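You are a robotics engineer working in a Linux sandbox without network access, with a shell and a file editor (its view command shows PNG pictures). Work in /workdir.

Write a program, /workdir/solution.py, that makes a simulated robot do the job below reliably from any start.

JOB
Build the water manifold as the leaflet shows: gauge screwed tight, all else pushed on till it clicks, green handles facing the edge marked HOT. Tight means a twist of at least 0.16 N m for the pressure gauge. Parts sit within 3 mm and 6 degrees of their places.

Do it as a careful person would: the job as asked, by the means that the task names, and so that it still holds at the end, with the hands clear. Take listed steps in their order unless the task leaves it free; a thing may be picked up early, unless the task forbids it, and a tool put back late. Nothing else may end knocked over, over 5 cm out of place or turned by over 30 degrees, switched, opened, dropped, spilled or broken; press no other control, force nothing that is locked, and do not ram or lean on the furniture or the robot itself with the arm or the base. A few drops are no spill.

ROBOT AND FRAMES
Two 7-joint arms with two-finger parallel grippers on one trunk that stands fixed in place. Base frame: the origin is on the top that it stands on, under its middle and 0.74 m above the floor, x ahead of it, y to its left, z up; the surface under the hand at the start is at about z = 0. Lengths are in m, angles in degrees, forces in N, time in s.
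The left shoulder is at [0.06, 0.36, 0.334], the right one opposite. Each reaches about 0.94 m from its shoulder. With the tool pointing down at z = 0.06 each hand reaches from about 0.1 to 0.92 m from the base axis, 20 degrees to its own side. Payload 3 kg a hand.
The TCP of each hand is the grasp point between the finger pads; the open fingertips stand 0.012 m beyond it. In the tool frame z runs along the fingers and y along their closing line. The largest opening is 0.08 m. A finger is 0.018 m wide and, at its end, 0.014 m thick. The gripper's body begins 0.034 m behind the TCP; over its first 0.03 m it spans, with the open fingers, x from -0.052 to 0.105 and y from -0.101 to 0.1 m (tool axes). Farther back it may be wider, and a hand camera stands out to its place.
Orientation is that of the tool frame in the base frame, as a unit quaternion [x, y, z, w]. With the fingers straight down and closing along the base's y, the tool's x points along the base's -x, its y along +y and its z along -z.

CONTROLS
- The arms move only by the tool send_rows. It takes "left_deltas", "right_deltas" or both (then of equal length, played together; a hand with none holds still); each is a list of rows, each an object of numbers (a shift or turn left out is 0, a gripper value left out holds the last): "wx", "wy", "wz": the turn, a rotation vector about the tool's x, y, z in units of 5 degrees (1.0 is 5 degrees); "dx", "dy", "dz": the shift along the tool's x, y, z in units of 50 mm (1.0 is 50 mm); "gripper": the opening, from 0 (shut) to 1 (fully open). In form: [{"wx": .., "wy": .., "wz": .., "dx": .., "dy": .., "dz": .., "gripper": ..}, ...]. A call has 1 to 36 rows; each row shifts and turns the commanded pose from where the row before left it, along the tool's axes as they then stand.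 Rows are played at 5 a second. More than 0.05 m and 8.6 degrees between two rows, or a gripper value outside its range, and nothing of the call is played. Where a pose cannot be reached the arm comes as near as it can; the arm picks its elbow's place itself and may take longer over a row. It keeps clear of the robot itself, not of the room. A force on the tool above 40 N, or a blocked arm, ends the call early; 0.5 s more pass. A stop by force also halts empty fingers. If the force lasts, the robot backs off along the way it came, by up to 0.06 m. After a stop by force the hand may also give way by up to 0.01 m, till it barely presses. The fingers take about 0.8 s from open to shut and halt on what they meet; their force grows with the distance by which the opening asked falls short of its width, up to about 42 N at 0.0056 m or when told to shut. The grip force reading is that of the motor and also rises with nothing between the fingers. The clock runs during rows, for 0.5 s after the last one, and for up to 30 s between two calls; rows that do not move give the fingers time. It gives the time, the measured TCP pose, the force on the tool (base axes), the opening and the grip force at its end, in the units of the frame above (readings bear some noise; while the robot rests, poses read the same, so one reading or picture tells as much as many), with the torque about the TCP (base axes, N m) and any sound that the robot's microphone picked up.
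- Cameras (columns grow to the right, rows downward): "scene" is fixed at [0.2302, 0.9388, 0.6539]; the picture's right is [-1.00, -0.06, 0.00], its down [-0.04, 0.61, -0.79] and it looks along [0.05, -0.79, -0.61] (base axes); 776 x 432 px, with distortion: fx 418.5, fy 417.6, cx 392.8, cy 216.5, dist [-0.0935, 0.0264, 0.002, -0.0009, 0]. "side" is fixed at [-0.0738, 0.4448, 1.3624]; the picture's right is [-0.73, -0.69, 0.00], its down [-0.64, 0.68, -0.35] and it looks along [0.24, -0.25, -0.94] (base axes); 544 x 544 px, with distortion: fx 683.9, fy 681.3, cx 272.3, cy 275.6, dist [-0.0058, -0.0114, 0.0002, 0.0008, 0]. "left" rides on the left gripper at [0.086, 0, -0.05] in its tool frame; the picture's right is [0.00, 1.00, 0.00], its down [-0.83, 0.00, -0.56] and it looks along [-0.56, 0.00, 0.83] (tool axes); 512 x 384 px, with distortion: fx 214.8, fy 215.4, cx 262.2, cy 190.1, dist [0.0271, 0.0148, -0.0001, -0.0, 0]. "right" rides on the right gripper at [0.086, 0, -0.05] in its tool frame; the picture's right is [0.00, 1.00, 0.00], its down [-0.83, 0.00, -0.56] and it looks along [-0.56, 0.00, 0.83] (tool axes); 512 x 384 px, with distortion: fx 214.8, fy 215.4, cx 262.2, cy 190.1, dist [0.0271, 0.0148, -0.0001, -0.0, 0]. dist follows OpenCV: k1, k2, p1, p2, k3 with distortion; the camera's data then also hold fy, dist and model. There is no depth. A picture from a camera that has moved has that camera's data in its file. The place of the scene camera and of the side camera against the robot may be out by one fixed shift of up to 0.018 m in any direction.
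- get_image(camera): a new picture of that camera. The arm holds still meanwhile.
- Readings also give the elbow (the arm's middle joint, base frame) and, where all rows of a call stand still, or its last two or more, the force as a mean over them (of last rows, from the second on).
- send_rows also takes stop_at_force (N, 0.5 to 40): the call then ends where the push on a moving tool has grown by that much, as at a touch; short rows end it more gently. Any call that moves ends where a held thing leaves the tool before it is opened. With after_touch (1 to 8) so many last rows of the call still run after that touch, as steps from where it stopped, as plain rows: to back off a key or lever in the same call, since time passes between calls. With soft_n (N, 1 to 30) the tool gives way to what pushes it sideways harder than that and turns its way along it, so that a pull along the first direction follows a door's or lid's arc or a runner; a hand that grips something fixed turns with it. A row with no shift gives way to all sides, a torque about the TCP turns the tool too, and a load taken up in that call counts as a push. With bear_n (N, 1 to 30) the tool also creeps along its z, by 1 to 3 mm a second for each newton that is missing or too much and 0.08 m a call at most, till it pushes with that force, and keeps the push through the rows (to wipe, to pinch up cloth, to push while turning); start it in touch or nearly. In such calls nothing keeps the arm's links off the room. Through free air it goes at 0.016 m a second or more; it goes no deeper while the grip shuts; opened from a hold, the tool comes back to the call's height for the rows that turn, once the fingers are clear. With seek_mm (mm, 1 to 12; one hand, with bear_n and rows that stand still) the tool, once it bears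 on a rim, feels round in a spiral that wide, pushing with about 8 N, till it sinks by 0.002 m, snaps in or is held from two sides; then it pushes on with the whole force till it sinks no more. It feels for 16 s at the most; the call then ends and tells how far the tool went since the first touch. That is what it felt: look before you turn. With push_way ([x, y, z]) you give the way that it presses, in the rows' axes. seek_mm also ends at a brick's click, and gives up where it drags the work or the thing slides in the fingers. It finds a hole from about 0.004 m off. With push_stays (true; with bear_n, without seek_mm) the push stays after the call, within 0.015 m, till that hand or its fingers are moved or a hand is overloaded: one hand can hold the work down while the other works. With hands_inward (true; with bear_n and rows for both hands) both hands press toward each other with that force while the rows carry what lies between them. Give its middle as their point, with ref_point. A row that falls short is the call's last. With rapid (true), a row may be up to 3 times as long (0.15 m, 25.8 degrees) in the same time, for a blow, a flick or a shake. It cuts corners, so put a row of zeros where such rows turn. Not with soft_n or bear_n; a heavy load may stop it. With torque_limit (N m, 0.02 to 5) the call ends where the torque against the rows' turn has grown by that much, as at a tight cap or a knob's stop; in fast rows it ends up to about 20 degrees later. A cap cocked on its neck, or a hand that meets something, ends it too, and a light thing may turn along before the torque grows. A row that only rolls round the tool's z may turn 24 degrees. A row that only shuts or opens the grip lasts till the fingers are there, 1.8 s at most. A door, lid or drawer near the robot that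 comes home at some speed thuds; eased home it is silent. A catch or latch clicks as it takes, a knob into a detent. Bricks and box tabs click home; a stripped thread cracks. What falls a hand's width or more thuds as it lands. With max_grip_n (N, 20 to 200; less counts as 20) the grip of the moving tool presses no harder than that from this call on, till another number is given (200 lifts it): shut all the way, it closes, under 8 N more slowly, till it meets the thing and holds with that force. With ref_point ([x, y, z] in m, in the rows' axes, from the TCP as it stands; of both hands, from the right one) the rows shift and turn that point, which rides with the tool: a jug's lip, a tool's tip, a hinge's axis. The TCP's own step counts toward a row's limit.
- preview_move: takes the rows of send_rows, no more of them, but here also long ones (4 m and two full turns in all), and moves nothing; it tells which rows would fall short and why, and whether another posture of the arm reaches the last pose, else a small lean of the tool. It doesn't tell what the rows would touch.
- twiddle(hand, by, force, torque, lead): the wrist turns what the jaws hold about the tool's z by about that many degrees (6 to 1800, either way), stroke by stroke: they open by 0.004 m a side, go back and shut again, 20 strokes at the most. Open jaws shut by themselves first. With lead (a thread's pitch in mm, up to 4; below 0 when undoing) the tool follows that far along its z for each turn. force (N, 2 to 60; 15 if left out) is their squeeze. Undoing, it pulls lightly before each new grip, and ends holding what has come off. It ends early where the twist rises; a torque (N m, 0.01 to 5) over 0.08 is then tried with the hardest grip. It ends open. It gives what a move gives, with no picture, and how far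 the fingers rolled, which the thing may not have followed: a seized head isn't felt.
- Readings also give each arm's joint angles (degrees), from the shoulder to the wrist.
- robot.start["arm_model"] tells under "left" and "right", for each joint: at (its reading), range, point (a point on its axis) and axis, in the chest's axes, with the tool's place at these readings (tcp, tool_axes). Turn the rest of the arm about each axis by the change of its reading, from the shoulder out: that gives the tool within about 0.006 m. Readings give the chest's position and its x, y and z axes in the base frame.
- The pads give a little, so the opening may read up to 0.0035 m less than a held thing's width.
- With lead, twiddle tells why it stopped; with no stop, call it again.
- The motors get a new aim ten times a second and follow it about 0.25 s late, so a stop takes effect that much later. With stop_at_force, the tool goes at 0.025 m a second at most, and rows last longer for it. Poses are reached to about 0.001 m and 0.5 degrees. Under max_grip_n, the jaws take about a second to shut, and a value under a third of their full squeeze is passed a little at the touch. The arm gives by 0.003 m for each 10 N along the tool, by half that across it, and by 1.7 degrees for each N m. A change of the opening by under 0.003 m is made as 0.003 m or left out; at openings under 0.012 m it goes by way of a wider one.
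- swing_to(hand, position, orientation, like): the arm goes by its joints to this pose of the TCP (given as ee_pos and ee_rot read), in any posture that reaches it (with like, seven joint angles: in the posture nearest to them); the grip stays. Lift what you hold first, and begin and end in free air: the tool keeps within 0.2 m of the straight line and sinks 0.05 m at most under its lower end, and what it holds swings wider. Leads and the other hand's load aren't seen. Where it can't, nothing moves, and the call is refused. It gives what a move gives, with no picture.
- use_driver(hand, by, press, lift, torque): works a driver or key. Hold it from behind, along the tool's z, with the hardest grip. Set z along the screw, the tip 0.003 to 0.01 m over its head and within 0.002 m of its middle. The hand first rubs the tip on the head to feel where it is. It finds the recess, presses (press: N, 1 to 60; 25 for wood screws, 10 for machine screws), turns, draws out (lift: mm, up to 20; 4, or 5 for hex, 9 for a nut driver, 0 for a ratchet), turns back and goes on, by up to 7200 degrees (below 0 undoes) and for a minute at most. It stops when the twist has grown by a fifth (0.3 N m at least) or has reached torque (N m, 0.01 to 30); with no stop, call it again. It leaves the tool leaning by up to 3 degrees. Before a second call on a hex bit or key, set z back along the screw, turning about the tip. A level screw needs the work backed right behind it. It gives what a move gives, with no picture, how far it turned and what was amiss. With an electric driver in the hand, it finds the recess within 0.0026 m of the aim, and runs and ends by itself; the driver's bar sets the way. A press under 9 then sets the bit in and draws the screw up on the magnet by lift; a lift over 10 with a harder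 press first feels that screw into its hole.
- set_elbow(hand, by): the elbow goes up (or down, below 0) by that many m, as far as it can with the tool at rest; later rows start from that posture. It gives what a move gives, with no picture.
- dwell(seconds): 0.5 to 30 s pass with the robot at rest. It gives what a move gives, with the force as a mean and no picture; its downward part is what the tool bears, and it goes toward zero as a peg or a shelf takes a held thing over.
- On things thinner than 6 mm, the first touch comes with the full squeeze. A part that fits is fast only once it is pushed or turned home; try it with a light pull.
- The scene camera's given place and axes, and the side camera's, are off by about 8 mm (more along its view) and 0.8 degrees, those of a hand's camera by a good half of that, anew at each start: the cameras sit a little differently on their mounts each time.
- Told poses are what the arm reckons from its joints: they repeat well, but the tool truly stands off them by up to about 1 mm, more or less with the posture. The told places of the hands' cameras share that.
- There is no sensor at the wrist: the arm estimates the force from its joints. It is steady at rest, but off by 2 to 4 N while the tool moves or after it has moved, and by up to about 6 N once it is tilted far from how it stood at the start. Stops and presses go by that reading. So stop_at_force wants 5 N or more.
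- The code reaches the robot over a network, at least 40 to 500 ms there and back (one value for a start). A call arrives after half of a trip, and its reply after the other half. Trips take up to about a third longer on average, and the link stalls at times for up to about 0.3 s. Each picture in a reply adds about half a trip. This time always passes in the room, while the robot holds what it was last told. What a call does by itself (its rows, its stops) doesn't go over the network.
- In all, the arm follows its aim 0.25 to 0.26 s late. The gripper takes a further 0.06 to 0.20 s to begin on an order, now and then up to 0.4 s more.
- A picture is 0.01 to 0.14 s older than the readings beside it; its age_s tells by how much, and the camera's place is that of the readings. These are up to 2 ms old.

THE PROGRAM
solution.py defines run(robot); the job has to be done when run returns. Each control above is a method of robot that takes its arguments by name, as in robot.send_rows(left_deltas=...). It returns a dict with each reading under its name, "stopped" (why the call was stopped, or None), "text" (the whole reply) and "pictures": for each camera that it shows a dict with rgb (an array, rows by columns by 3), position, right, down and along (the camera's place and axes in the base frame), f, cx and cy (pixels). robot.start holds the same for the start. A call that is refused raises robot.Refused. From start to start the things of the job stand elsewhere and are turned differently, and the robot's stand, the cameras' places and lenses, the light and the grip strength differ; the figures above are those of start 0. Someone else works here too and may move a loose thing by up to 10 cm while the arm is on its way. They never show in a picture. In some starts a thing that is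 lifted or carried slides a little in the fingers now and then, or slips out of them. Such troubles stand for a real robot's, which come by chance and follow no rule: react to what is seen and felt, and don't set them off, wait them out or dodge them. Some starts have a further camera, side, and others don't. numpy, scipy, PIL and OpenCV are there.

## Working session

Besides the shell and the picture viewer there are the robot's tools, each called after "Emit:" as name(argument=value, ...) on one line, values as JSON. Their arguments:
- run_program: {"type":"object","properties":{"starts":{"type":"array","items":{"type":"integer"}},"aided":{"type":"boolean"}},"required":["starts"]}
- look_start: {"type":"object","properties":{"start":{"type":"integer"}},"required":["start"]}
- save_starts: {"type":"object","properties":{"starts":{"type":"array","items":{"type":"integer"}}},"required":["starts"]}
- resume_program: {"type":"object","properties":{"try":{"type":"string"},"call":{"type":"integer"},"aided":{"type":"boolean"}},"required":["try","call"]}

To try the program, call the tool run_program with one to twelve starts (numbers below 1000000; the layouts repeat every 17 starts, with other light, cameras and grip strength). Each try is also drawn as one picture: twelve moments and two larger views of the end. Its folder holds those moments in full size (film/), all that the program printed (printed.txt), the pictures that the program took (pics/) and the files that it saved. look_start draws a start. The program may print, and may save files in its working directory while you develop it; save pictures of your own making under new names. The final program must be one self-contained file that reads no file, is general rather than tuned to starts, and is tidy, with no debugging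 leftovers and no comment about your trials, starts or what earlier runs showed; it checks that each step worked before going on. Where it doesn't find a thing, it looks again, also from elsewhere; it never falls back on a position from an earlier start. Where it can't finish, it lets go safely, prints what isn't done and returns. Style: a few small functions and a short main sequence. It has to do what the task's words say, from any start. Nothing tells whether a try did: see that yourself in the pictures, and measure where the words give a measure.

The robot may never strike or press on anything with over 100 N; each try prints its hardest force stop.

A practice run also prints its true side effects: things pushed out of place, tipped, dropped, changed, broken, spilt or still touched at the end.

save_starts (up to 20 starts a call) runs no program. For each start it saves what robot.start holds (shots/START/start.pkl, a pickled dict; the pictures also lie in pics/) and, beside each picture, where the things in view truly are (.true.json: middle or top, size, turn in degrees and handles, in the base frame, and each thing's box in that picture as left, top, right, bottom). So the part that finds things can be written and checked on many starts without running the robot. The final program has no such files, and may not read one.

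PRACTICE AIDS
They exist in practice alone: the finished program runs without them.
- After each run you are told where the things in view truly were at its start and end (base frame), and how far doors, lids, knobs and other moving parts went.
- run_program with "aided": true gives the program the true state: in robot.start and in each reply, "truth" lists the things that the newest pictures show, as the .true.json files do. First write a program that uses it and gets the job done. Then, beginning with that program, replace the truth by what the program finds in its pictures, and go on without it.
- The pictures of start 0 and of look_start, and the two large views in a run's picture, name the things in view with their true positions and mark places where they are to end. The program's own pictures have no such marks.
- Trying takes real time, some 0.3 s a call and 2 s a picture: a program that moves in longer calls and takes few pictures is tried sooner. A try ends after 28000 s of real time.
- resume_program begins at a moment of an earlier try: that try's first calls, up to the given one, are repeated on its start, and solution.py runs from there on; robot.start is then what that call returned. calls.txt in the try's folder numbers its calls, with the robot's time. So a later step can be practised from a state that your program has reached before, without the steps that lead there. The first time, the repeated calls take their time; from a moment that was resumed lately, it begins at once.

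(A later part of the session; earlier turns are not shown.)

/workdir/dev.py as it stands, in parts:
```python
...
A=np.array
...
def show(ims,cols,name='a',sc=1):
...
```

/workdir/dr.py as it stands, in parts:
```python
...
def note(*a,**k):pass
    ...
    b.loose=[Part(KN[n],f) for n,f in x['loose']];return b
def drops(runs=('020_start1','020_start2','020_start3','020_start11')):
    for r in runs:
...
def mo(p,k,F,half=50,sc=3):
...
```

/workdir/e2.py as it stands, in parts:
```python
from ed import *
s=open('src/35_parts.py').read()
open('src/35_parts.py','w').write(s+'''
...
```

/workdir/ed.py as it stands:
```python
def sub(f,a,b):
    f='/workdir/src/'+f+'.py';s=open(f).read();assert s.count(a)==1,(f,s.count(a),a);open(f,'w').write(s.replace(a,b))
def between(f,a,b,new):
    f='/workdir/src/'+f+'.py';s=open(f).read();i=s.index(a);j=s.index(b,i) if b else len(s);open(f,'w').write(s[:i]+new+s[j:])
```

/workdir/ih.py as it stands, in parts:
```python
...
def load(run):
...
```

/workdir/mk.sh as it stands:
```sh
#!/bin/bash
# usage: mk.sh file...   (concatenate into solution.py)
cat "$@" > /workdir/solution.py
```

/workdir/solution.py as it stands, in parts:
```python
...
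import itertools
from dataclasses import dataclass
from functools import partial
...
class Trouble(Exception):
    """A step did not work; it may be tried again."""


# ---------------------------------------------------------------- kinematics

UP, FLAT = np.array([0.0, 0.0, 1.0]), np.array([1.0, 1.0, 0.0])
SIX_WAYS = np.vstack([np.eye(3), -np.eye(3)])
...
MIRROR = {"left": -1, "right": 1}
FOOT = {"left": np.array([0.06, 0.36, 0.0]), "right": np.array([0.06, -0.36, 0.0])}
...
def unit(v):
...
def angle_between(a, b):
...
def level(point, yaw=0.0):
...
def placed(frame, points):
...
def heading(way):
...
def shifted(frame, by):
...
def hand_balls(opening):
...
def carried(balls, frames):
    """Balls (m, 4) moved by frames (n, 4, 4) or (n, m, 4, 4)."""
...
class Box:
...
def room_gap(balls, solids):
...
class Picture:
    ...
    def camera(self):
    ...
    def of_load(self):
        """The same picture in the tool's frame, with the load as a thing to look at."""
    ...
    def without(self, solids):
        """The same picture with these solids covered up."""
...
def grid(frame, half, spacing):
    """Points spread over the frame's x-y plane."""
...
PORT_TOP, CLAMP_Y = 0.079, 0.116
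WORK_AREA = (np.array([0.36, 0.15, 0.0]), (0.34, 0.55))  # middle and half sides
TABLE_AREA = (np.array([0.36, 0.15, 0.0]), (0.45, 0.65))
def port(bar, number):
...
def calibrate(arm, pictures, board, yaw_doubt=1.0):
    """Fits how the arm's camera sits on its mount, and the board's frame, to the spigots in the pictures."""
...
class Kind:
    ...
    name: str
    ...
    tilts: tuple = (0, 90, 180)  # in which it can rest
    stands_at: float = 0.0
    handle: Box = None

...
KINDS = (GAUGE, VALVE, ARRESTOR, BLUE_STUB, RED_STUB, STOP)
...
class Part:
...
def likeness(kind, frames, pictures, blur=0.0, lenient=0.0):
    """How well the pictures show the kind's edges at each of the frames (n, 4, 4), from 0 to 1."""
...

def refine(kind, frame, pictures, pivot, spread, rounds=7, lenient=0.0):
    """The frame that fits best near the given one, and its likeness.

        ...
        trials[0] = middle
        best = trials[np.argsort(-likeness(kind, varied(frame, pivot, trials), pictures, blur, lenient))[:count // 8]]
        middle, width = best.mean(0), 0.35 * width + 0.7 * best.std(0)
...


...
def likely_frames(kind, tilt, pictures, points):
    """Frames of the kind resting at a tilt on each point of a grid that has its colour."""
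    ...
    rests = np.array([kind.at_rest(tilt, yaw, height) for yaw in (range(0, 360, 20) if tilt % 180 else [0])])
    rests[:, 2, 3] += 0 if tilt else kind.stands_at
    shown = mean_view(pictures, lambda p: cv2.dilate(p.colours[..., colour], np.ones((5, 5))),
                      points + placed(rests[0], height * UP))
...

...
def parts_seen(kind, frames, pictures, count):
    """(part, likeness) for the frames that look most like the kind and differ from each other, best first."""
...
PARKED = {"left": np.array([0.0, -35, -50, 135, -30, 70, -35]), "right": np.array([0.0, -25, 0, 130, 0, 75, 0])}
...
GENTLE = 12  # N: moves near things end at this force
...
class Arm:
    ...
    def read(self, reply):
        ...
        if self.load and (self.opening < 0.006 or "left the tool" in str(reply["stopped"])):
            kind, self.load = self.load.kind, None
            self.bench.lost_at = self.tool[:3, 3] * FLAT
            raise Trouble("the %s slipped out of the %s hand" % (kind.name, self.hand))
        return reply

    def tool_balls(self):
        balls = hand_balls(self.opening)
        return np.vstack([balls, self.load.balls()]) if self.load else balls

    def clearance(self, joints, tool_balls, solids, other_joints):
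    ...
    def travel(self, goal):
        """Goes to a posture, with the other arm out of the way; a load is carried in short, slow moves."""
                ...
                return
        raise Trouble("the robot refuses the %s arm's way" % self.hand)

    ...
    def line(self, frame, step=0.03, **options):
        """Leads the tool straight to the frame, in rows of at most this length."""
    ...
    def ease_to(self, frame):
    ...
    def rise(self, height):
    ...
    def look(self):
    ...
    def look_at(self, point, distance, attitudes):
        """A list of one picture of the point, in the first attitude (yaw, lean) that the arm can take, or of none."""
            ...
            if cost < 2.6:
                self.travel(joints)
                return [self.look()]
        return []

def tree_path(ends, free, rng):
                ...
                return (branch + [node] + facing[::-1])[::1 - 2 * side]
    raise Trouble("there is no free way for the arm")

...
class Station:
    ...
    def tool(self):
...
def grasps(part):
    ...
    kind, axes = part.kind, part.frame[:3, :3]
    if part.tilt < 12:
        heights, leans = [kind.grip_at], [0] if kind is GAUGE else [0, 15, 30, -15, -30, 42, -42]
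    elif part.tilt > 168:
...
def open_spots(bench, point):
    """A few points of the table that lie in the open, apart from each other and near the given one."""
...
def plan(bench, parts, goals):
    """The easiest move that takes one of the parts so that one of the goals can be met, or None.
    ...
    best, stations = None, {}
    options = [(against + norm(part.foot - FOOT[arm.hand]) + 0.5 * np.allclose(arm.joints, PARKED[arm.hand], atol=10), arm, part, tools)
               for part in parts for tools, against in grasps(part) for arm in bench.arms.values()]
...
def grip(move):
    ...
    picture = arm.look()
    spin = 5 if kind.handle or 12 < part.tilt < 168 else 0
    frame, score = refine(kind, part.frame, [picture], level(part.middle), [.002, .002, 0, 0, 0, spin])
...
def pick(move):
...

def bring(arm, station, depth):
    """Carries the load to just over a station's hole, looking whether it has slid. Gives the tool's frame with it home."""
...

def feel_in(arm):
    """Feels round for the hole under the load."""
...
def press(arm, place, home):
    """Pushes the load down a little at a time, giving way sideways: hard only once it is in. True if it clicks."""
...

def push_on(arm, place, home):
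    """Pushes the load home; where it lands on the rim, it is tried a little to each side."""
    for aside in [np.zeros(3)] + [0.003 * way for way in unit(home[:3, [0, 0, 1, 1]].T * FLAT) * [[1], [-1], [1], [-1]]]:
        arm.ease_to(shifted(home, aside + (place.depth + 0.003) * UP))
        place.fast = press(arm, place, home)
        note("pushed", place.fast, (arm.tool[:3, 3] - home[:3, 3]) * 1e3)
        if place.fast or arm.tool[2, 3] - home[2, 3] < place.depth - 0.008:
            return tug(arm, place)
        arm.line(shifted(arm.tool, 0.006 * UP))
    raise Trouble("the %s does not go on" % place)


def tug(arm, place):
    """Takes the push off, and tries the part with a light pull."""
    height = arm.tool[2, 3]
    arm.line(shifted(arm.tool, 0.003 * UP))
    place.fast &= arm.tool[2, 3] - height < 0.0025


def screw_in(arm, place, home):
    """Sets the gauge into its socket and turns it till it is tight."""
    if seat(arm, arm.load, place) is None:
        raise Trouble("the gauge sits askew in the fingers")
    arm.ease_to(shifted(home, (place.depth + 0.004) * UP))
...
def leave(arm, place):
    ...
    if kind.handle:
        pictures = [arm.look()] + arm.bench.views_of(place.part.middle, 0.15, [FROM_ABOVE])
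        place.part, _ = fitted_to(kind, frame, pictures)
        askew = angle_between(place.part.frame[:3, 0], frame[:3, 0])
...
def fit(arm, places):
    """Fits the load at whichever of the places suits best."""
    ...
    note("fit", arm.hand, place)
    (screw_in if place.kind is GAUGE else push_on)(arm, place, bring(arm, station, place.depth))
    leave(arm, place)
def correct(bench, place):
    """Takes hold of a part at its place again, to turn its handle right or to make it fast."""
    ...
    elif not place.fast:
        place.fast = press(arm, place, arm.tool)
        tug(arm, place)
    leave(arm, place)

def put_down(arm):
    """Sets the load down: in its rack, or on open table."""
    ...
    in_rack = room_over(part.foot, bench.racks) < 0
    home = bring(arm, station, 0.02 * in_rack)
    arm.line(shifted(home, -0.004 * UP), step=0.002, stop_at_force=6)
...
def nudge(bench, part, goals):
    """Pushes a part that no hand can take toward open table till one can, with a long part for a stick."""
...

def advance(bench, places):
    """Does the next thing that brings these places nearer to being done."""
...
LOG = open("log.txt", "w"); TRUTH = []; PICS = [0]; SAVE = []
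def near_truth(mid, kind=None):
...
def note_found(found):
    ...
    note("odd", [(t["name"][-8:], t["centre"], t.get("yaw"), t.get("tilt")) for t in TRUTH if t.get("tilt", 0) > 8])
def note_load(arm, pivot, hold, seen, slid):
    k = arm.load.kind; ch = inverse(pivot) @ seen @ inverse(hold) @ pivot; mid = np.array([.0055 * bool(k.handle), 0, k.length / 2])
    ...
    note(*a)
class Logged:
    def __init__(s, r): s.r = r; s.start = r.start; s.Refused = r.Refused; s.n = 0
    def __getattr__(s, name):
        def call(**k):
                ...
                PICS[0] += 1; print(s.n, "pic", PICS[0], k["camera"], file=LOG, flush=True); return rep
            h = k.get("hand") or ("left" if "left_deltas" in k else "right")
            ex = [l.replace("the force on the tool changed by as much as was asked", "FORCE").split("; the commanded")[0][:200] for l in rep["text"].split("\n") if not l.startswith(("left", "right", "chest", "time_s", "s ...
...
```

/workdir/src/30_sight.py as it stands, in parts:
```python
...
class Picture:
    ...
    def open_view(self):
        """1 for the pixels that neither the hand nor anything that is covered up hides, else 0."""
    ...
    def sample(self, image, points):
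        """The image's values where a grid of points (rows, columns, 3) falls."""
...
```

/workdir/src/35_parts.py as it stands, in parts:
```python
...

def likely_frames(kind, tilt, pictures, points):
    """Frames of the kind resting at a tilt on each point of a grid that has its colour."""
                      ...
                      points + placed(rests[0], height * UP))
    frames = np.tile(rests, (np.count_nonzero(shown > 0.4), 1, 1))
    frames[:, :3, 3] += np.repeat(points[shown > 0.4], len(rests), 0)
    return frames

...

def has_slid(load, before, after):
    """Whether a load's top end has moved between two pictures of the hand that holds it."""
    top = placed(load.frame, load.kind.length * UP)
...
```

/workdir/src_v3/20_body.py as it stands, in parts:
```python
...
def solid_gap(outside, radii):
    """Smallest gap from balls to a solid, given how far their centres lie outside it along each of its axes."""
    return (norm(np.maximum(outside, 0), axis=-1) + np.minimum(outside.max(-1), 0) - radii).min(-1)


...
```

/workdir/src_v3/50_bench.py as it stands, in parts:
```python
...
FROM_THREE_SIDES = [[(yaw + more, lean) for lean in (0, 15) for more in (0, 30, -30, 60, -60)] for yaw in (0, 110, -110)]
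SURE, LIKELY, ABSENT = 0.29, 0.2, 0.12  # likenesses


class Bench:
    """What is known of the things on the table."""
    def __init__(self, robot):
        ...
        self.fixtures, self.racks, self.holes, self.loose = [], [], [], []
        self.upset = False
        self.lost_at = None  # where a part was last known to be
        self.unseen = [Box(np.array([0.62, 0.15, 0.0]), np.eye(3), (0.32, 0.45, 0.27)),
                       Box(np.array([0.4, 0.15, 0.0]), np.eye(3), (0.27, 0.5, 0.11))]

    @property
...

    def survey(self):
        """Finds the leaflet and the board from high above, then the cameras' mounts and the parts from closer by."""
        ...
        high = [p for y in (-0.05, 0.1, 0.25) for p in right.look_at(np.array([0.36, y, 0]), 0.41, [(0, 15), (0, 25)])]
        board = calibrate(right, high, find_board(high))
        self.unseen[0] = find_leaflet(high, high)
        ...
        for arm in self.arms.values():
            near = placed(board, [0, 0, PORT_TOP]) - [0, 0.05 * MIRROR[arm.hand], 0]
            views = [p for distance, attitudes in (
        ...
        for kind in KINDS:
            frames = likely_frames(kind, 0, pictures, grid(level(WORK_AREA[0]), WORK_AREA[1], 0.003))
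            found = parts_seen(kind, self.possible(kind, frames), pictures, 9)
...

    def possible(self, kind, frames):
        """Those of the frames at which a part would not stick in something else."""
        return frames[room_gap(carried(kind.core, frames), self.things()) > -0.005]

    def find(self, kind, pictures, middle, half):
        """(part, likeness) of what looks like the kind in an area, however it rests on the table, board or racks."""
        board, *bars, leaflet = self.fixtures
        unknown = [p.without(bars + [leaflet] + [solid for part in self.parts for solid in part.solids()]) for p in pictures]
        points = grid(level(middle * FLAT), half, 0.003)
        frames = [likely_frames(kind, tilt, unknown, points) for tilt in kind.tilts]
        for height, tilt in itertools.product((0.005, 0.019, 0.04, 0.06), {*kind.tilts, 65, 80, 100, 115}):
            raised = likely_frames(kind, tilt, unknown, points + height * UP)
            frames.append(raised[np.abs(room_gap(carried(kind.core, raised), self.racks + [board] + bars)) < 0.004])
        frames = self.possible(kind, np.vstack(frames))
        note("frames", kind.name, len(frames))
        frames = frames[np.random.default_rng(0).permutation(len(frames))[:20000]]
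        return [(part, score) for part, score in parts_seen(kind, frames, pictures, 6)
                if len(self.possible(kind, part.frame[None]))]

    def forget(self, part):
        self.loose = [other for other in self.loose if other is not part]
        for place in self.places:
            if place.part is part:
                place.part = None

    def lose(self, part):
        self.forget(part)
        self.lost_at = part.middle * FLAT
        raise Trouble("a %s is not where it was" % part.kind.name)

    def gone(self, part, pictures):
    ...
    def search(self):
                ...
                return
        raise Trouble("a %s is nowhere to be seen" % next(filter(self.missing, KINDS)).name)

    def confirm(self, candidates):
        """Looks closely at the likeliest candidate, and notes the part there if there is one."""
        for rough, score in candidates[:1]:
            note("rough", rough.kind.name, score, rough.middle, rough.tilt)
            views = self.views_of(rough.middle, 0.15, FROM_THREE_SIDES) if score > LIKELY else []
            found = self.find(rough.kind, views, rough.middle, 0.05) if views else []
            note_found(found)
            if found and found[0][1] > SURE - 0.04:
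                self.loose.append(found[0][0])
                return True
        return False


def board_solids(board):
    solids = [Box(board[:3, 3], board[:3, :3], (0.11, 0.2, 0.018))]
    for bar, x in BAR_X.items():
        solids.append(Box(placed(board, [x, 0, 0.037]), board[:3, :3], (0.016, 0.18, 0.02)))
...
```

```bash
cd /workdir && grep -h "twid" runs/018_start0/log.txt | cut -c1-400 | tail -1; grep -h -i "twiddle" -A3 runs/018_start0/calls.txt | head -8 | cut -c1-300; cat > e3.py <<'EOF'
from ed import *
between('35_parts','\ndef has_slid',None,'''

def slide_of(load, picture):
    """How far a load has slid down between the fingers, if that is more than can be misjudged."""
    slides, down = np.arange(-0.004, 0.028, 0.0005), picture.tool[:3, :3].T @ -UP
    fits = likeness(load.kind, np.array([shifted(load.frame, s * down) for s in slides]), [picture.of_load()], 0.001, 0.4)
    slide = slides[ndimage.gaussian_filter1d(fits, 1).argmax()]
    note("slide", load.kind.name, slide * 1e3, fits.max(), fits[8])
    return slide if slide > 0.003 else 0.0
''')
sub('35_parts','def refine(kind, frame, pictures, pivot, spread, rounds=7, lenient=0.0):','def refine(kind, frame, pictures, pivot, spread, rounds=7):')
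sub('35_parts','pictures, blur, lenient))[:count // 8]]','pictures, blur))[:count // 8]]')
sub('35_parts','''    rests[:, 2, 3] += 0 if tilt else kind.stands_at
''','')
sub('35_parts','    stands_at: float = 0.0\n','    stands_at: float = 0.0  # the height of its foot in its rack\n')
sub('00_head','from dataclasses','from contextlib import suppress\nfrom dataclasses')
sub('00_head','''    """A step did not work; it may be tried again."""
''','''    """A step did not work; it may be tried again."""


class NoWay(Trouble):
    """An arm cannot get to a posture."""
''')
# arm
sub('40_arm','''            kind, self.load = self.load.kind, None
            self.bench.lost_at = self.tool[:3, 3] * FLAT
            raise Trouble("the %s slipped out of the %s hand" % (kind.name, self.hand))
''','''            part, self.load = Part(self.load.kind, self.tool @ self.load.frame), None
            self.bench.slipped(part)
            raise Trouble("the %s slipped out of the %s hand" % (part.kind.name, self.hand))
''')
sub('40_arm','''        balls = hand_balls(self.opening)
        return np.vstack([balls, self.load.balls()]) if self.load else balls
''','''        """The hand and its load, the latter also where it would be after a slide."""
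        balls = hand_balls(self.opening)
        return np.vstack([balls, self.load.balls(), self.load.balls() + [0, 0, 0.015, 0]]) if self.load else balls
''')
sub('40_arm','raise Trouble("the robot refuses the','raise NoWay("the robot refuses the')
sub('40_arm','raise Trouble("there is no free way','raise NoWay("there is no free way')
sub('40_arm','''                self.travel(joints)
                return [self.look()]
''','''                with suppress(NoWay):
                    self.travel(joints)
                    return [self.look()]
''')
# bench
sub('50_bench','''        self.upset = False
        self.lost_at = None  # where a part was last known to be
        self.unseen = [Box(np.array([0.62, 0.15, 0.0]), np.eye(3), (0.32, 0.45, 0.27)),
                       Box(np.array([0.4, 0.15, 0.0]), np.eye(3), (0.27, 0.5, 0.11))]
''','''        self.unseen = list(UNSEEN)
        self.lost_at = None  # where a part was last known to be
        self.chance = np.random.default_rng(0)
''')
sub('50_bench','''SURE, LIKELY, ABSENT = 0.29, 0.2, 0.12  # likenesses
''','''SURE, LIKELY, ABSENT = 0.29, 0.2, 0.12  # likenesses
UNSEEN = (Box(np.array([0.62, 0.15, 0.0]), np.eye(3), (0.32, 0.45, 0.27)),  # kept clear of till the table is surveyed
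          Box(np.array([0.4, 0.15, 0.0]), np.eye(3), (0.27, 0.5, 0.11)))
''')
between('50_bench','    def survey(self):','        board = calibrate(right, high','''    def survey(self, aside):
        """Finds the leaflet and the board from high above, then the cameras' mounts and the parts from closer by."""
        right, self.unseen, self.loose = self.arms["right"], list(UNSEEN), []
        high = [p for y in (-0.05, 0.1, 0.25) for p in right.look_at([0.36, y, 0] + aside, 0.41, [(0, 15), (0, 25)])]
''')
sub('50_bench','near = placed(board, [0, 0, PORT_TOP]) - [0, 0.05 * MIRROR[arm.hand], 0]','near = placed(board, [0, 0, PORT_TOP]) - [0, 0.05 * MIRROR[arm.hand], 0] + aside / 2')
sub('50_bench','grid(level(WORK_AREA[0]), WORK_AREA[1], 0.003))','grid(level(WORK_AREA[0] + kind.stands_at * UP), WORK_AREA[1], 0.003))')
sub('50_bench','''        self.chance = np.random.default_rng(0)
''','')
between('50_bench','    def possible(self','    def forget','''    def possible(self, kind, frames):
        """Those of the frames at which a part would not stick in something else."""
        return frames[room_gap(carried(kind.core, frames), self.things()) > -0.009]

    def find(self, kind, pictures, middle, half):
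        """(part, likeness) of what looks like the kind in an area, however it rests on the table, board or racks."""
        board, *bars, leaflet = self.fixtures
        known = bars + [Box(leaflet.centre + 0.04 * leaflet.axes[:, 2], leaflet.axes, leaflet.half)]
        unknown = [p.without(known + [solid for part in self.parts for solid in part.solids()]) for p in pictures]
        points = grid(level(middle * FLAT), half, 0.003)
        frames = [likely_frames(kind, tilt, unknown, points) for tilt in kind.tilts]
        frames += [hole.frame[None] for hole in self.holes if hole.kind is kind and (np.abs(hole.foot - middle)[:2] < half).all()]
        for height, tilt in itertools.product((0.005, 0.019, 0.04, 0.06), {*kind.tilts, 65, 80, 100, 115}):
            raised = likely_frames(kind, tilt, unknown, points + height * UP)
            frames.append(raised[np.abs(room_gap(carried(kind.core, raised), self.racks + [board] + bars)) < 0.004])
        frames = self.possible(kind, np.vstack(frames))
        note("frames", kind.name, len(frames))
        frames = frames[np.random.default_rng(0).permutation(len(frames))[:20000]]
        return [(part, score) for part, score in parts_seen(kind, frames, pictures, 6)
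                if len(self.possible(kind, part.frame[None]))]

    def slipped(self, part):
        """Notes where a part left the fingers. Right over a free place of its kind, it may have landed on the port."""
        self.lost_at = part.middle * FLAT
        for place in self.places:
            frame = place.frame(self.board)
            if place.kind is part.kind and not place.part and norm((frame[:3, 3] - part.foot) * FLAT) < 0.006:
                place.part = Part(part.kind, frame)

''')
between('50_bench','    def confirm(self','\n\ndef board_solids','''    def confirm(self, candidates):
        """Looks closely at the likeliest candidates in turn, and notes the first part that is really there."""
        seen = []
        for rough, score in candidates:
            note("rough", rough.kind.name, score, rough.middle, rough.tilt)
            if score < LIKELY or len(seen) == 2 or any(norm(rough.middle - spot) < 0.04 for spot in seen):
                continue
            seen.append(rough.middle)
            views = self.views_of(rough.middle, 0.15, FROM_THREE_SIDES)
            found = self.find(rough.kind, views, rough.middle, 0.05) if views else []
            note_found(found)
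            if found and found[0][1] > SURE - 0.04:
                self.loose.append(found[0][0])
                return True
        return False
''')
sub('60_plan','against + norm(part.foot - FOOT[arm.hand]) + 0.5 * np.allclose','against + 2 * norm(part.foot - FOOT[arm.hand]) + 0.3 * np.allclose')
sub('70_work','spin = 5 if','spin = 7 if')
between('70_work','def bring(','def feel_in','''def bring(arm, station):
    """Carries the load to a station and looks whether it has slid. Gives the tool's frame with the load at its place."""
    arm.travel(station.joints)
    slide = slide_of(arm.load, arm.look())
    note_load(arm, slide)
    arm.load.frame = shifted(arm.load.frame, arm.tool[:3, :3].T @ (-slide * UP))
    return shifted(station.tool, slide * UP)


''')
between('70_work','def push_on(','def screw_in','''def push_on(arm, place, home):
    """Pushes the load home; where it lands on the rim, it is tried a little to each side."""
    sides = unit(home[:3, :2].T * FLAT)
    for aside in np.array([(0, 0), (3, 0), (-3, 0), (0, 3), (0, -3), (6, 0), (-6, 0)]) / 1000 @ sides:
        arm.ease_to(shifted(home, aside + (place.depth + 0.004) * UP))
        clicked = press(arm, place, home)
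        left = arm.tool[2, 3] - home[2, 3]
        note("pushed", clicked, (arm.tool[:3, 3] - home[:3, 3]) * 1e3)
        if clicked or left < place.depth - 0.008:
            place.fast = holds(arm) and (clicked or left < 0.003)
            return
        arm.line(shifted(arm.tool, 0.007 * UP))
    raise Trouble("the %s does not go on" % place)


def holds(arm):
    """Takes the push off, and tries the part with a light pull."""
    height = arm.tool[2, 3]
    arm.line(shifted(arm.tool, 0.003 * UP))
    return arm.tool[2, 3] - height < 0.0012


''')
sub('70_work','''        pictures = [arm.look()] + arm.bench.views_of(place.part.middle, 0.15, [FROM_ABOVE])
''','''        pictures = arm.bench.views_of(place.part.middle, 0.15, [FROM_ABOVE]) or [arm.look()]
''')
sub('70_work','bring(arm, station, place.depth))','bring(arm, station))')
sub('70_work','''        place.fast = press(arm, place, arm.tool)
        tug(arm, place)
''','''        press(arm, place, arm.tool)
        place.fast = holds(arm)
''')
between('70_work','    home = bring(arm, station, 0.02 * in_rack)','    if part.tilt < 12:\n        bench.loose.append','''    home = bring(arm, station)
    if not arm.line(shifted(home, (0.01 + 0.02 * in_rack) * UP), stop_at_force=GENTLE)["stopped"]:
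        arm.line(shifted(home, -0.004 * UP), step=0.002, stop_at_force=6)
    if in_rack and arm.tool[2, 3] - home[2, 3] > 0.006:
        feel_in(arm)
    if in_rack and arm.tool[2, 3] - home[2, 3] > 0.006:
        bench.holes = [hole for hole in bench.holes if norm(hole.foot - part.foot) > 0.01]
        raise Trouble("the %s does not go into its rack" % kind.name)
''')
between('90_log','def note_load','class Logged','''def note_load(arm, slide):
    k = arm.load.kind; mid = np.array([.0055 * bool(k.handle), 0, k.length / 2]); fr = arm.tool @ arm.load.frame; t = near_truth(placed(fr, mid), k)
    a = ["load", k.name, "SLID" * bool(slide)]
    if t: a += ["TRUE", ((np.array(t["centre"]) - placed(fr, mid)) * 1e3).round(1), round((t["yaw"] - heading(fr[:3, 0]) - 90 + 180) % 360 - 180) if k.handle else "", "tilt", t.get("tilt")]
    note(*a)
''')
sub('90_log','''            h = k.get("hand")''','''            if name == "twiddle": print("TW", rep["stopped"], [x for x in rep if not x.startswith(("left", "right"))], file=LOG)
            h = k.get("hand")''')
between('80_main','def advance',None,'''def advance(bench, step):
    """Does the next thing that brings a step of the leaflet nearer to being done. True once it is."""
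    places = [place for place in step if not place.done and place.tries < 4]
    if not places:
        return True
    parts = [part for part in bench.loose if part.kind is places[0].kind]
    seats = [partial(seat, place=place) for place in places]
    if holders := [arm for arm in bench.arms.values() if arm.load]:
        put_down(holders[0])
    elif any(map(bench.missing, KINDS)):
        bench.search()
    elif begun := [place for place in places if place.part]:
        correct(bench, begun[0])
    elif move := plan(bench, parts, seats):
        pick(move)
        fit(move.arm, places)
    elif move := plan(bench, parts, [partial(rest, spots=open_spots(bench, parts[0].foot))]):
        pick(move)
        put_down(move.arm)
    else:
        nudge(bench, parts[0], seats)
    return False


def look_over(bench, asides):
    bench.survey(next(asides))
    note("stock", len(bench.loose))
    return True


def clear_hands(bench):
    for arm in sorted(bench.arms.values(), key=lambda arm: not arm.load):
        if arm.load:
            put_down(arm)
        arm.travel(PARKED[arm.hand])
    return True


def back_off(bench):
    """Takes the hands up and away from whatever they are near."""
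    for arm in bench.arms.values():
        if room_gap(carried(arm.tool_balls(), arm.tool[None]), bench.solids())[0] < 0.015:
            arm.rise(0.05)


def persevere(robot, bench, action, *details):
    """Repeats an action till it reports that it is through, backing off after each setback. False if it never does."""
    setbacks = 0
    for _ in range(40):
        try:
            if action(bench, *details):
                return True
        except (Trouble, robot.Refused) as trouble:
            print("Setback:", trouble)
            note("TROUBLE", trouble)
            setbacks += 1
            with suppress(Trouble, robot.Refused):
                back_off(bench)
            if setbacks > 8:
                break
    return False


def run(robot):
    bench = Bench(robot)
    asides = itertools.cycle(np.array([(0, 0, 0), (0.03, 0.04, 0), (-0.03, -0.04, 0)]))
    if persevere(robot, bench, look_over, asides):
        for step in bench.steps:
            if not persevere(robot, bench, advance, step):
                break
    persevere(robot, bench, clear_hands)
    print("Not done:", ", ".join(str(place) for place in bench.places if not place.done) or "nothing")
''')
EOF
python e3.py && sed -i 's/raise Trouble("a %s is not where it was"/raise Trouble("the %s is not where it was"/; s/raise Trouble("a %s is nowhere to be seen"/raise Trouble("one %s is nowhere to be seen"/' src/50_bench.py && ./mk.sh src/[0-9]*.py && python -c "import ast;ast.parse(open('solution.py').read())" && cat > t6.py <<'EOF'
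from dr import *
import time
ims=[]
for r,k,far,near,b,x in drops():
    b.holes=[];t=x['true'];c=A(t[0]['centre']) if t else x['at']*FLAT
    t0=time.time();f=b.find(k,far,*TABLE_AREA);g=b.find(k,near,c,.05)
    d=lambda f:' '.join('%.2f/%d/t%d'%(s,norm((p.middle-c)[:2])*1e3,p.tilt) for p,s in f[:3])
    print(r,k.name,(c*1e3).round(),t and t[0].get('tilt'),len(far),len(near),'| far',d(f),'| near',d(g),'| %ds'%(time.time()-t0),flush=True)
    if g:
        p=max(near,key=lambda p:-angle_between(p.camera[:3,3]-g[0][0].middle,UP));ims.append(mo(p,k,g[0][0].frame,60,2))
show(ims,7,sc=.75)
EOF
timeout 550 python t6.py
```

```text
63 twid l {'by': 720, 'lead': 1.4, 'torque': 0.28}  t225 [363.1  45.2 107.1] F [-2.2 -0.2 -0.3] w 0.0746 0.1 ['fingers rolled: 674.0', 'strokes: 6', 'stopped: the twist at the wrist rose to the torque asked for']
62 159.9 s twiddle
63 225.1 s twiddle
64 226.1 s send_rows
65 228.4 s send_rows
66 230.8 s send_rows
start1 gauge [ 374. -180.    0.] [] 3 3 | far 0.54/0/t0 0.35/494/t57 0.31/428/t62 | near 0.33/0/t0 0.16/9/t36 0.15/10/t38 | 41s
start1 arrestor [ 414. -157.   13.] 92 3 3 | far 0.38/4/t91 0.38/4/t91 0.29/555/t120 | near 0.38/4/t93 0.38/4/t93 0.25/23/t82 | 38s
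start1 valve [438.  21.  19.] 90 3 3 | far 0.42/0/t91 0.36/0/t87 0.33/254/t99 | near 0.38/1/t92 0.38/2/t93 0.29/2/t94 | 54s
start1 blue stub [350. 457.   8.] 90 3 3 | far 0.54/1/t90 0.54/1/t89 0.48/3/t86 | near 0.64/1/t90 0.60/0/t89 0.36/2/t101 | 24s
start1 end stop [472. 382.   0.] [] 4 3 | far 0.40/0/t0 0.40/359/t79 0.39/642/t85 | near 0.33/0/t0 0.24/2/t81 0.23/2/t81 | 60s
start1 valve [475. -52.  30.] 0 3 3 | far 0.44/7/t0 0.40/81/t90 0.40/435/t96 | near 0.42/80/t93 0.40/7/t0 0.24/75/t94 | 34s
start1 red stub [369. 427.  16.] 100 3 3 | far 0.62/0/t82 0.62/0/t97 0.62/0/t83 | near 0.56/0/t79 0.56/0/t99 0.56/0/t99 | 21s
start1 arrestor [502. 141.  12.] 92 3 3 | far 0.52/312/t87 0.52/307/t87 0.50/290/t103 | near 0.58/4/t92 0.58/4/t92 0.33/21/t85 | 34s
start2 gauge [380. -38.   0.] [] 3 3 | far 0.44/485/t58 0.42/459/t66 0.42/449/t90 | near  | 42s
start2 arrestor [ 300. -195.   53.] 0 3 3 | far 0.50/196/t63 0.38/0/t0 0.32/0/t0 | near 0.44/1/t0 0.29/1/t0 0.18/31/t43 | 31s
start2 valve [121.  99.  15.] 90 3 3 | far 0.52/5/t92 0.52/5/t91 0.36/5/t87 | near 0.43/5/t92 0.40/5/t92 0.30/5/t92 | 61s
start2 blue stub [341. 470.   8.] 90 3 3 | far 0.57/0/t90 0.57/0/t89 0.57/0/t89 | near 0.63/0/t90 0.63/0/t90 0.63/0/t90 | 29s
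start2 end stop [475. 438.   0.] [] 3 3 | far 0.49/500/t77 0.48/495/t75 0.48/449/t89 | near 0.37/58/t180 0.20/54/t87 0.18/56/t103 | 42s
start2 red stub [461. 417.   8.] 90 3 3 | far 0.54/1/t91 0.54/1/t88 0.54/1/t91 | near 0.60/0/t89 0.60/0/t90 0.60/0/t89 | 24s
```

```bash
cd /workdir && cat > t7.py <<'EOF'
from dr import *
import time,cProfile,pstats
ims=[]
for r,k,far,near,b,x in drops(('020_start2',)):
    if k not in (GAUGE,STOP,ARRESTOR) or len(ims)>=12:continue
    b.holes=[];pr=cProfile.Profile();pr.enable();f=b.find(k,far,*TABLE_AREA);pr.disable()
    if k is STOP:pstats.Stats(pr).sort_stats('cumtime').print_stats(14)
    for p,s in f[:4]:
        q=max(far,key=lambda q:likeness(k,p.frame[None],[q])[0]);ims.append(mo(q,k,p.frame,45,3));print(k.name,round(s,2),p.middle,[round(likeness(k,p.frame[None],[q])[0],2) for q in far],[round(norm(q.camera[:3,3]-p.middle),2) for q in far])
show(ims,4,sc=.8)
EOF
python t7.py 2>&1 | grep -v "^$" | cut -c1-150
```

```text
gauge 0.44 [-0.091  0.081  0.027] [np.float64(0.0), np.float64(0.0), np.float64(0.44)] [np.float64(0.44), np.float64(0.55), np.float64(0.58)]
gauge 0.42 [-0.067  0.072  0.028] [np.float64(0.0), np.float64(0.0), np.float64(0.42)] [np.float64(0.41), np.float64(0.52), np.float64(0.55)]
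gauge 0.42 [-0.059  0.057  0.027] [np.float64(0.0), np.float64(0.0), np.float64(0.42)] [np.float64(0.4), np.float64(0.52), np.float64(0.54)]
gauge 0.41 [-0.067  0.068  0.025] [np.float64(0.0), np.float64(0.0), np.float64(0.41)] [np.float64(0.41), np.float64(0.52), np.float64(0.55)]
arrestor 0.5 [ 0.345 -0.004  0.075] [np.float64(0.5), np.float64(0.0), np.float64(0.0)] [np.float64(0.26), np.float64(0.28), np.float64(0.24)]
arrestor 0.38 [ 0.3   -0.195  0.048] [np.float64(0.38), np.float64(0.33), np.float64(0.42)] [np.float64(0.19), np.float64(0.19), np.float64(0.19)]
arrestor 0.32 [ 0.301 -0.195  0.067] [np.float64(0.33), np.float64(0.28), np.float64(0.33)] [np.float64(0.17), np.float64(0.17), np.float64(0.17)]
arrestor 0.29 [0.281 0.018 0.079] [np.float64(0.0), np.float64(0.29), np.float64(0.0)] [np.float64(0.26), np.float64(0.29), np.float64(0.24)]
         1051115 function calls (1048790 primitive calls) in 38.202 seconds
   Ordered by: cumulative time
   List reduced from 213 to 14 due to restriction <14>
   ncalls  tottime  percall  cumtime  percall filename:lineno(function)
        1    0.043    0.043   38.202   38.202 <string>:1052(find)
       35    0.009    0.000   24.871    0.711 <string>:229(room_gap)
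    56835   17.589    0.000   17.589    0.000 {method 'reduce' of 'numpy.ufunc' objects}
      945    1.559    0.002   15.700    0.017 <string>:182(solid_gap)
      539    3.647    0.007   13.578    0.025 <string>:207(gap)
      406    3.137    0.008   11.230    0.028 <string>:193(gap)
      951    0.010    0.000    8.331    0.009 {method 'max' of 'numpy.ndarray' objects}
        1    0.008    0.008    7.680    7.680 <string>:713(parts_seen)
      106    0.301    0.003    7.631    0.072 <string>:619(likeness)
       31    0.078    0.003    4.441    0.143 <string>:673(likely_frames)
       31    0.007    0.000    4.298    0.139 <string>:358(mean_view)
     5411    3.084    0.001    4.083    0.001 <string>:313(project)
end stop 0.49 [0.124 0.081 0.012] [np.float64(0.0), np.float64(0.49), np.float64(0.0)] [np.float64(0.49), np.float64(0.63), np.float64(0.51)]
end stop 0.48 [0.126 0.085 0.014] [np.float64(0.0), np.float64(0.48), np.float64(0.0)] [np.float64(0.48), np.float64(0.62), np.float64(0.5)]
end stop 0.48 [ 0.398 -0.005  0.035] [np.float64(0.0), np.float64(0.48), np.float64(0.0)] [np.float64(0.48), np.float64(0.58), np.float64(0.41)]
end stop 0.48 [0.117 0.073 0.009] [np.float64(0.0), np.float64(0.48), np.float64(0.0)] [np.float64(0.5), np.float64(0.64), np.float64(0.52)]
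```

View /workdir/v/a.png

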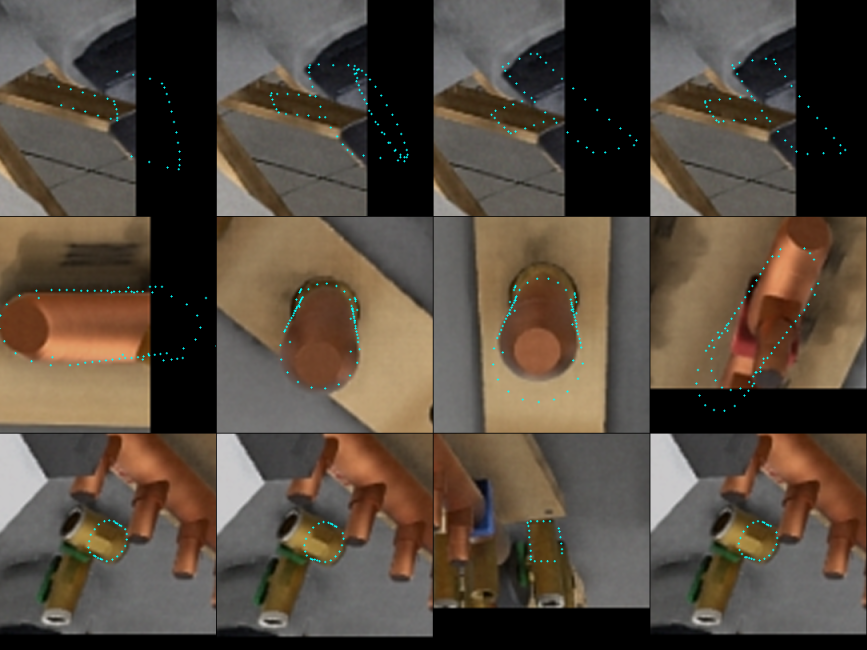

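```bash
cd /workdir && cat > e4.py <<'EOF'
from ed import *
sub('35_parts','def likely_frames(kind, tilt, pictures, points):','def likely_frames(kind, tilt, pictures, points, where=True):')
sub('35_parts','''    frames = np.tile(rests, (np.count_nonzero(shown > 0.4), 1, 1))
    frames[:, :3, 3] += np.repeat(points[shown > 0.4], len(rests), 0)
''','''    spots = points[where & (shown > 0.4)]
    frames = np.tile(rests, (len(spots), 1, 1))
    frames[:, :3, 3] += np.repeat(spots, len(rests), 0)
''')
sub('50_bench','''        frames = [likely_frames(kind, tilt, unknown, points) for tilt in kind.tilts]
''','''        seen_twice = sum(p.sample(p.open_view(), points + 0.03 * UP) * (norm(points - p.camera[:3, 3], axis=-1) < 0.42)
                         for p in pictures) > min(len(pictures), 2) - 0.5
        frames = [likely_frames(kind, tilt, unknown, points, seen_twice) for tilt in kind.tilts]
''')
sub('50_bench','unknown, points + height * UP)','unknown, points + height * UP, seen_twice)')
sub('20_body','''    return (norm(np.maximum(outside, 0), axis=-1) + np.minimum(outside.max(-1), 0) - radii).min(-1)
''','''    outside = np.ascontiguousarray(np.moveaxis(outside, -1, 0))
    return (norm(np.maximum(outside, 0), axis=0) + np.minimum(outside.max(0), 0) - radii).min(-1)
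''')
EOF
python e4.py; cat > t6.py <<'EOF'
from dr import *
import time,sys
ims=[]
for r,k,far,near,b,x in drops(sys.argv[2:]):
    b.holes=[];t=x['true'];c=A(t[0]['centre']) if t else x['at']*FLAT
    t0=time.time();f=b.find(k,far,*TABLE_AREA);g=b.find(k,near,c,.05)
    d=lambda f:' '.join('%.2f/%d/t%d'%(s,norm((p.middle-c)[:2])*1e3,p.tilt) for p,s in f[:3])
    print(r,k.name,(c*1e3).round(),t and t[0].get('tilt'),len(far),len(near),'| far',d(f),'| near',d(g),'| %ds'%(time.time()-t0),flush=True)
    part=(g or f or [(Part(k,level(c)),0)])[0][0]
    p=max(near,key=lambda p:-angle_between(p.camera[:3,3]-part.middle,UP));ims.append(mo(p,k,part.frame,60,2))
show(ims,6,sys.argv[1],sc=.8)
EOF
export OMP_NUM_THREADS=1 OPENBLAS_NUM_THREADS=1; (timeout 550 python t6.py a 020_start1 020_start2 > o1.txt 2>&1 &  timeout 550 python t6.py b 020_start3 020_start11 > o2.txt 2>&1; wait); cat o1.txt o2.txt
```

```text
start1 gauge [ 374. -180.    0.] [] 3 3 | far 0.54/0/t0 0.33/8/t29 0.16/176/t56 | near 0.33/0/t0 0.16/9/t36 0.15/10/t38 | 33s
start1 arrestor [ 414. -157.   13.] 92 3 3 | far 0.38/4/t91 0.38/4/t91 0.38/4/t91 | near 0.38/4/t93 0.38/4/t93 0.25/23/t82 | 40s
start1 valve [438.  21.  19.] 90 3 3 | far 0.44/0/t91 0.36/1/t99 0.34/0/t86 | near 0.38/1/t92 0.38/2/t93 0.29/2/t94 | 55s
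start1 blue stub [350. 457.   8.] 90 3 3 | far 0.54/1/t89 0.54/1/t90 0.54/1/t89 | near 0.64/1/t90 0.60/0/t89 0.36/2/t101 | 30s
start1 end stop [472. 382.   0.] [] 4 3 | far 0.40/0/t0 0.29/1/t80 0.29/1/t77 | near 0.33/0/t0 0.24/2/t81 0.23/2/t81 | 26s
start1 valve [475. -52.  30.] 0 3 3 | far 0.45/7/t0 0.43/80/t90 0.33/82/t95 | near 0.42/80/t93 0.40/7/t0 0.24/75/t94 | 44s
start1 red stub [369. 427.  16.] 100 3 3 | far 0.62/0/t82 0.62/0/t97 0.62/0/t83 | near 0.56/0/t79 0.56/0/t99 0.56/0/t99 | 24s
start1 arrestor [502. 141.  12.] 92 3 3 | far 0.50/290/t103 0.50/303/t97 0.47/280/t110 | near 0.58/4/t92 0.58/4/t92 0.33/21/t85 | 29s
start2 gauge [380. -38.   0.] [] 3 3 | far 0.28/75/t94 0.23/70/t104 0.19/57/t100 | near  | 35s
start2 arrestor [ 300. -195.   53.] 0 3 3 | far 0.50/196/t63 0.38/0/t0 0.32/0/t0 | near 0.44/1/t0 0.29/1/t0 0.18/31/t43 | 40s
start2 valve [121.  99.  15.] 90 3 3 | far 0.52/5/t92 0.52/5/t91 0.36/5/t87 | near 0.43/5/t92 0.40/5/t92 0.30/5/t92 | 51s
start2 blue stub [341. 470.   8.] 90 3 3 | far 0.57/0/t90 0.57/0/t89 0.57/0/t89 | near 0.63/0/t90 0.63/0/t90 0.63/0/t90 | 29s
start2 end stop [475. 438.   0.] [] 3 3 | far 0.33/58/t180 0.21/57/t90 0.21/59/t102 | near 0.37/58/t180 0.20/54/t87 0.18/56/t103 | 24s
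start2 red stub [461. 417.   8.] 90 3 3 | far 0.54/1/t91 0.54/1/t88 0.54/1/t91 | near 0.60/0/t89 0.60/0/t90 0.60/0/t89 | 23s
start2 arrestor [ 245. -179.   73.] 0 3 2 | far 0.44/58/t0 0.38/1/t0 0.30/206/t98 | near 0.48/58/t0 0.31/1/t0 0.26/2/t0 | 39s
start3 gauge [ 370. -194.    0.] [] 3 3 | far 0.45/4/t17 0.27/3/t0 0.22/183/t90 | near 0.30/3/t15 0.30/3/t15 0.19/3/t0 | 28s
start3 arrestor [483. 149.  13.] 92 3 3 | far 0.49/5/t91 0.49/5/t91 0.27/5/t90 | near 0.57/5/t93 0.57/5/t93 0.22/1/t89 | 33s
start3 valve [162. 112.  19.] 90 3 2 | far 0.36/290/t116 0.34/9/t77 0.31/14/t93 | near 0.49/0/t93 0.32/0/t85 0.21/21/t93 | 47s
start3 blue stub [357. 455.   8.] 90 3 3 | far 0.61/3/t95 0.61/2/t84 0.61/1/t84 | near 0.61/0/t89 0.61/0/t90 0.46/11/t88 | 29s
start3 end stop [436. 441.   0.] [] 3 3 | far 0.33/1/t0 0.27/3/t87 0.27/1/t75 | near 0.32/0/t0 0.25/3/t83 0.24/1/t81 | 21s
start3 valve [531. -45.  11.] 90 3 3 | far 0.47/92/t91 0.44/6/t92 0.44/6/t91 | near 0.41/6/t92 0.41/6/t92 0.26/6/t88 | 48s
start3 red stub [353. 557.  72.] 0 3 3 | far 0.36/0/t0 0.23/1/t0 | near 0.36/0/t0 0.23/0/t0 0.11/14/t116 | 18s
start3 arrestor [363. 335. 114.] 0 3 3 | far 0.48/218/t91 0.32/229/t92 0.30/219/t95 | near 0.14/15/t52 | 30s
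start11 gauge [ 374. -180.    0.] [] 3 3 | far 0.55/0/t0 0.32/7/t28 0.23/198/t63 | near 0.46/0/t0 0.17/10/t38 0.15/12/t42 | 31s
start11 arrestor [ 340. -204.   31.] 90 3 3 | far 0.50/4/t89 0.49/4/t89 0.43/2/t86 | near 0.51/4/t90 0.50/4/t90 0.31/6/t99 | 59s
start11 valve [472.  96.  11.] 90 3 3 | far 0.53/5/t87 0.53/5/t85 0.44/5/t92 | near 0.43/5/t93 0.41/5/t94 0.35/4/t90 | 30s
start11 blue stub [466. 161.  17.] 101 3 3 | far 0.52/1/t100 0.52/1/t100 0.52/1/t79 | near 0.56/0/t101 0.56/0/t101 0.56/0/t78 | 29s
start11 end stop [496. 299.  14.] 90 3 3 | far 0.51/2/t94 0.44/197/t91 0.41/4/t103 | near 0.50/1/t89 0.41/3/t78 0.37/3/t76 | 30s
start11 valve [488. 243.  11.] 90 3 3 | far 0.44/5/t90 0.42/142/t93 0.37/4/t90 | near 0.46/4/t92 0.30/4/t88 0.23/42/t90 | 50s
start11 red stub [381. 740.   8.] 90 3 3 | far 0.58/1/t94 0.58/1/t85 0.58/1/t94 | near 0.62/0/t90 0.62/0/t89 0.53/2/t90 | 20s
```

View /workdir/v/a.png

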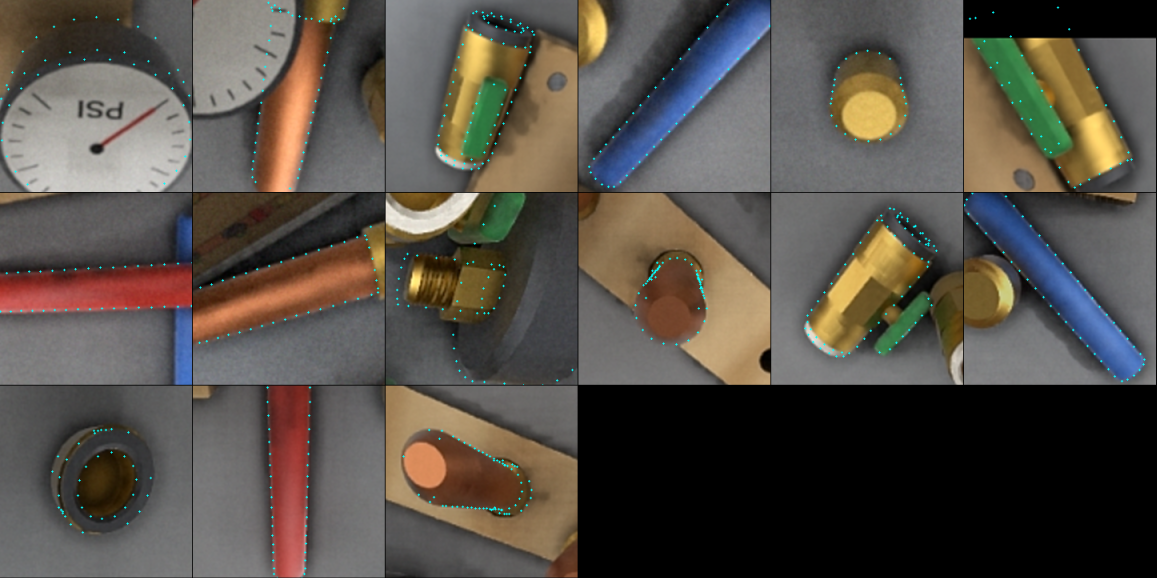

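View /workdir/v/b.png

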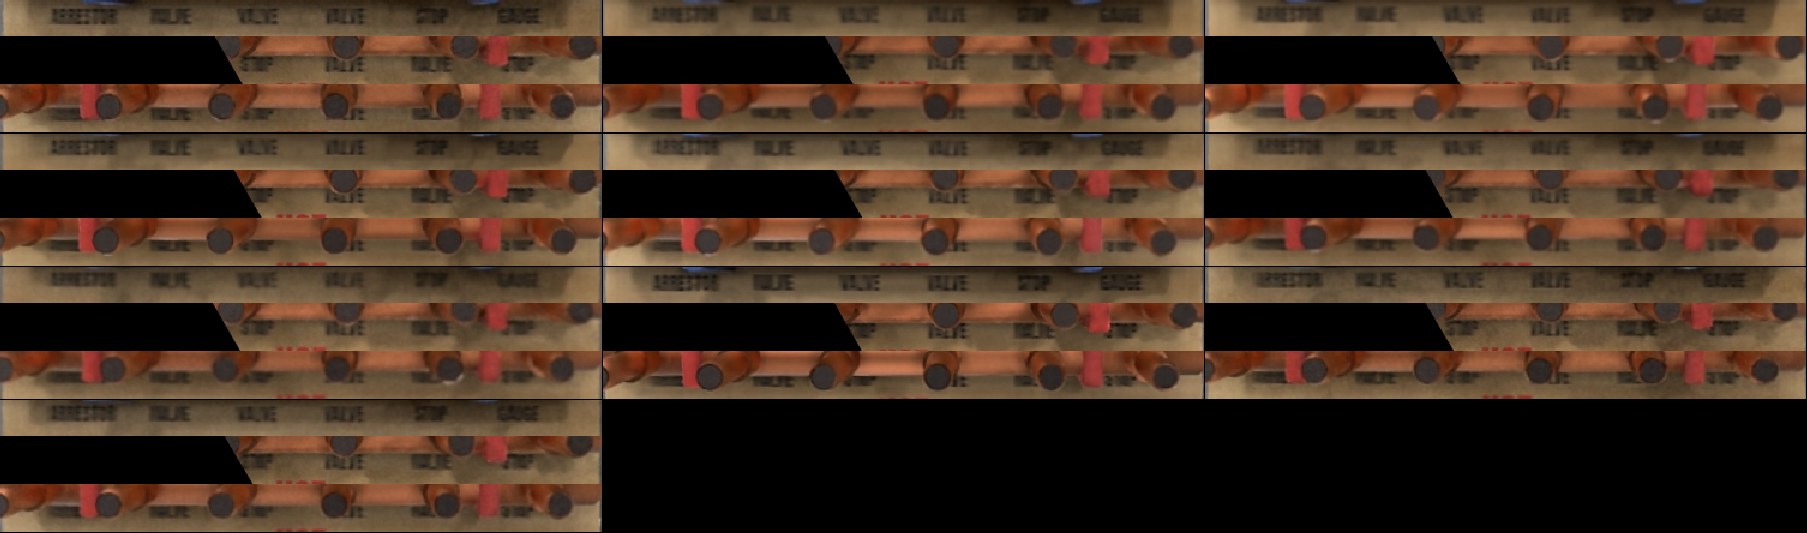

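```bash
cd /workdir && ./mk.sh src/[0-9]*.py
```

```text
(no output)
```

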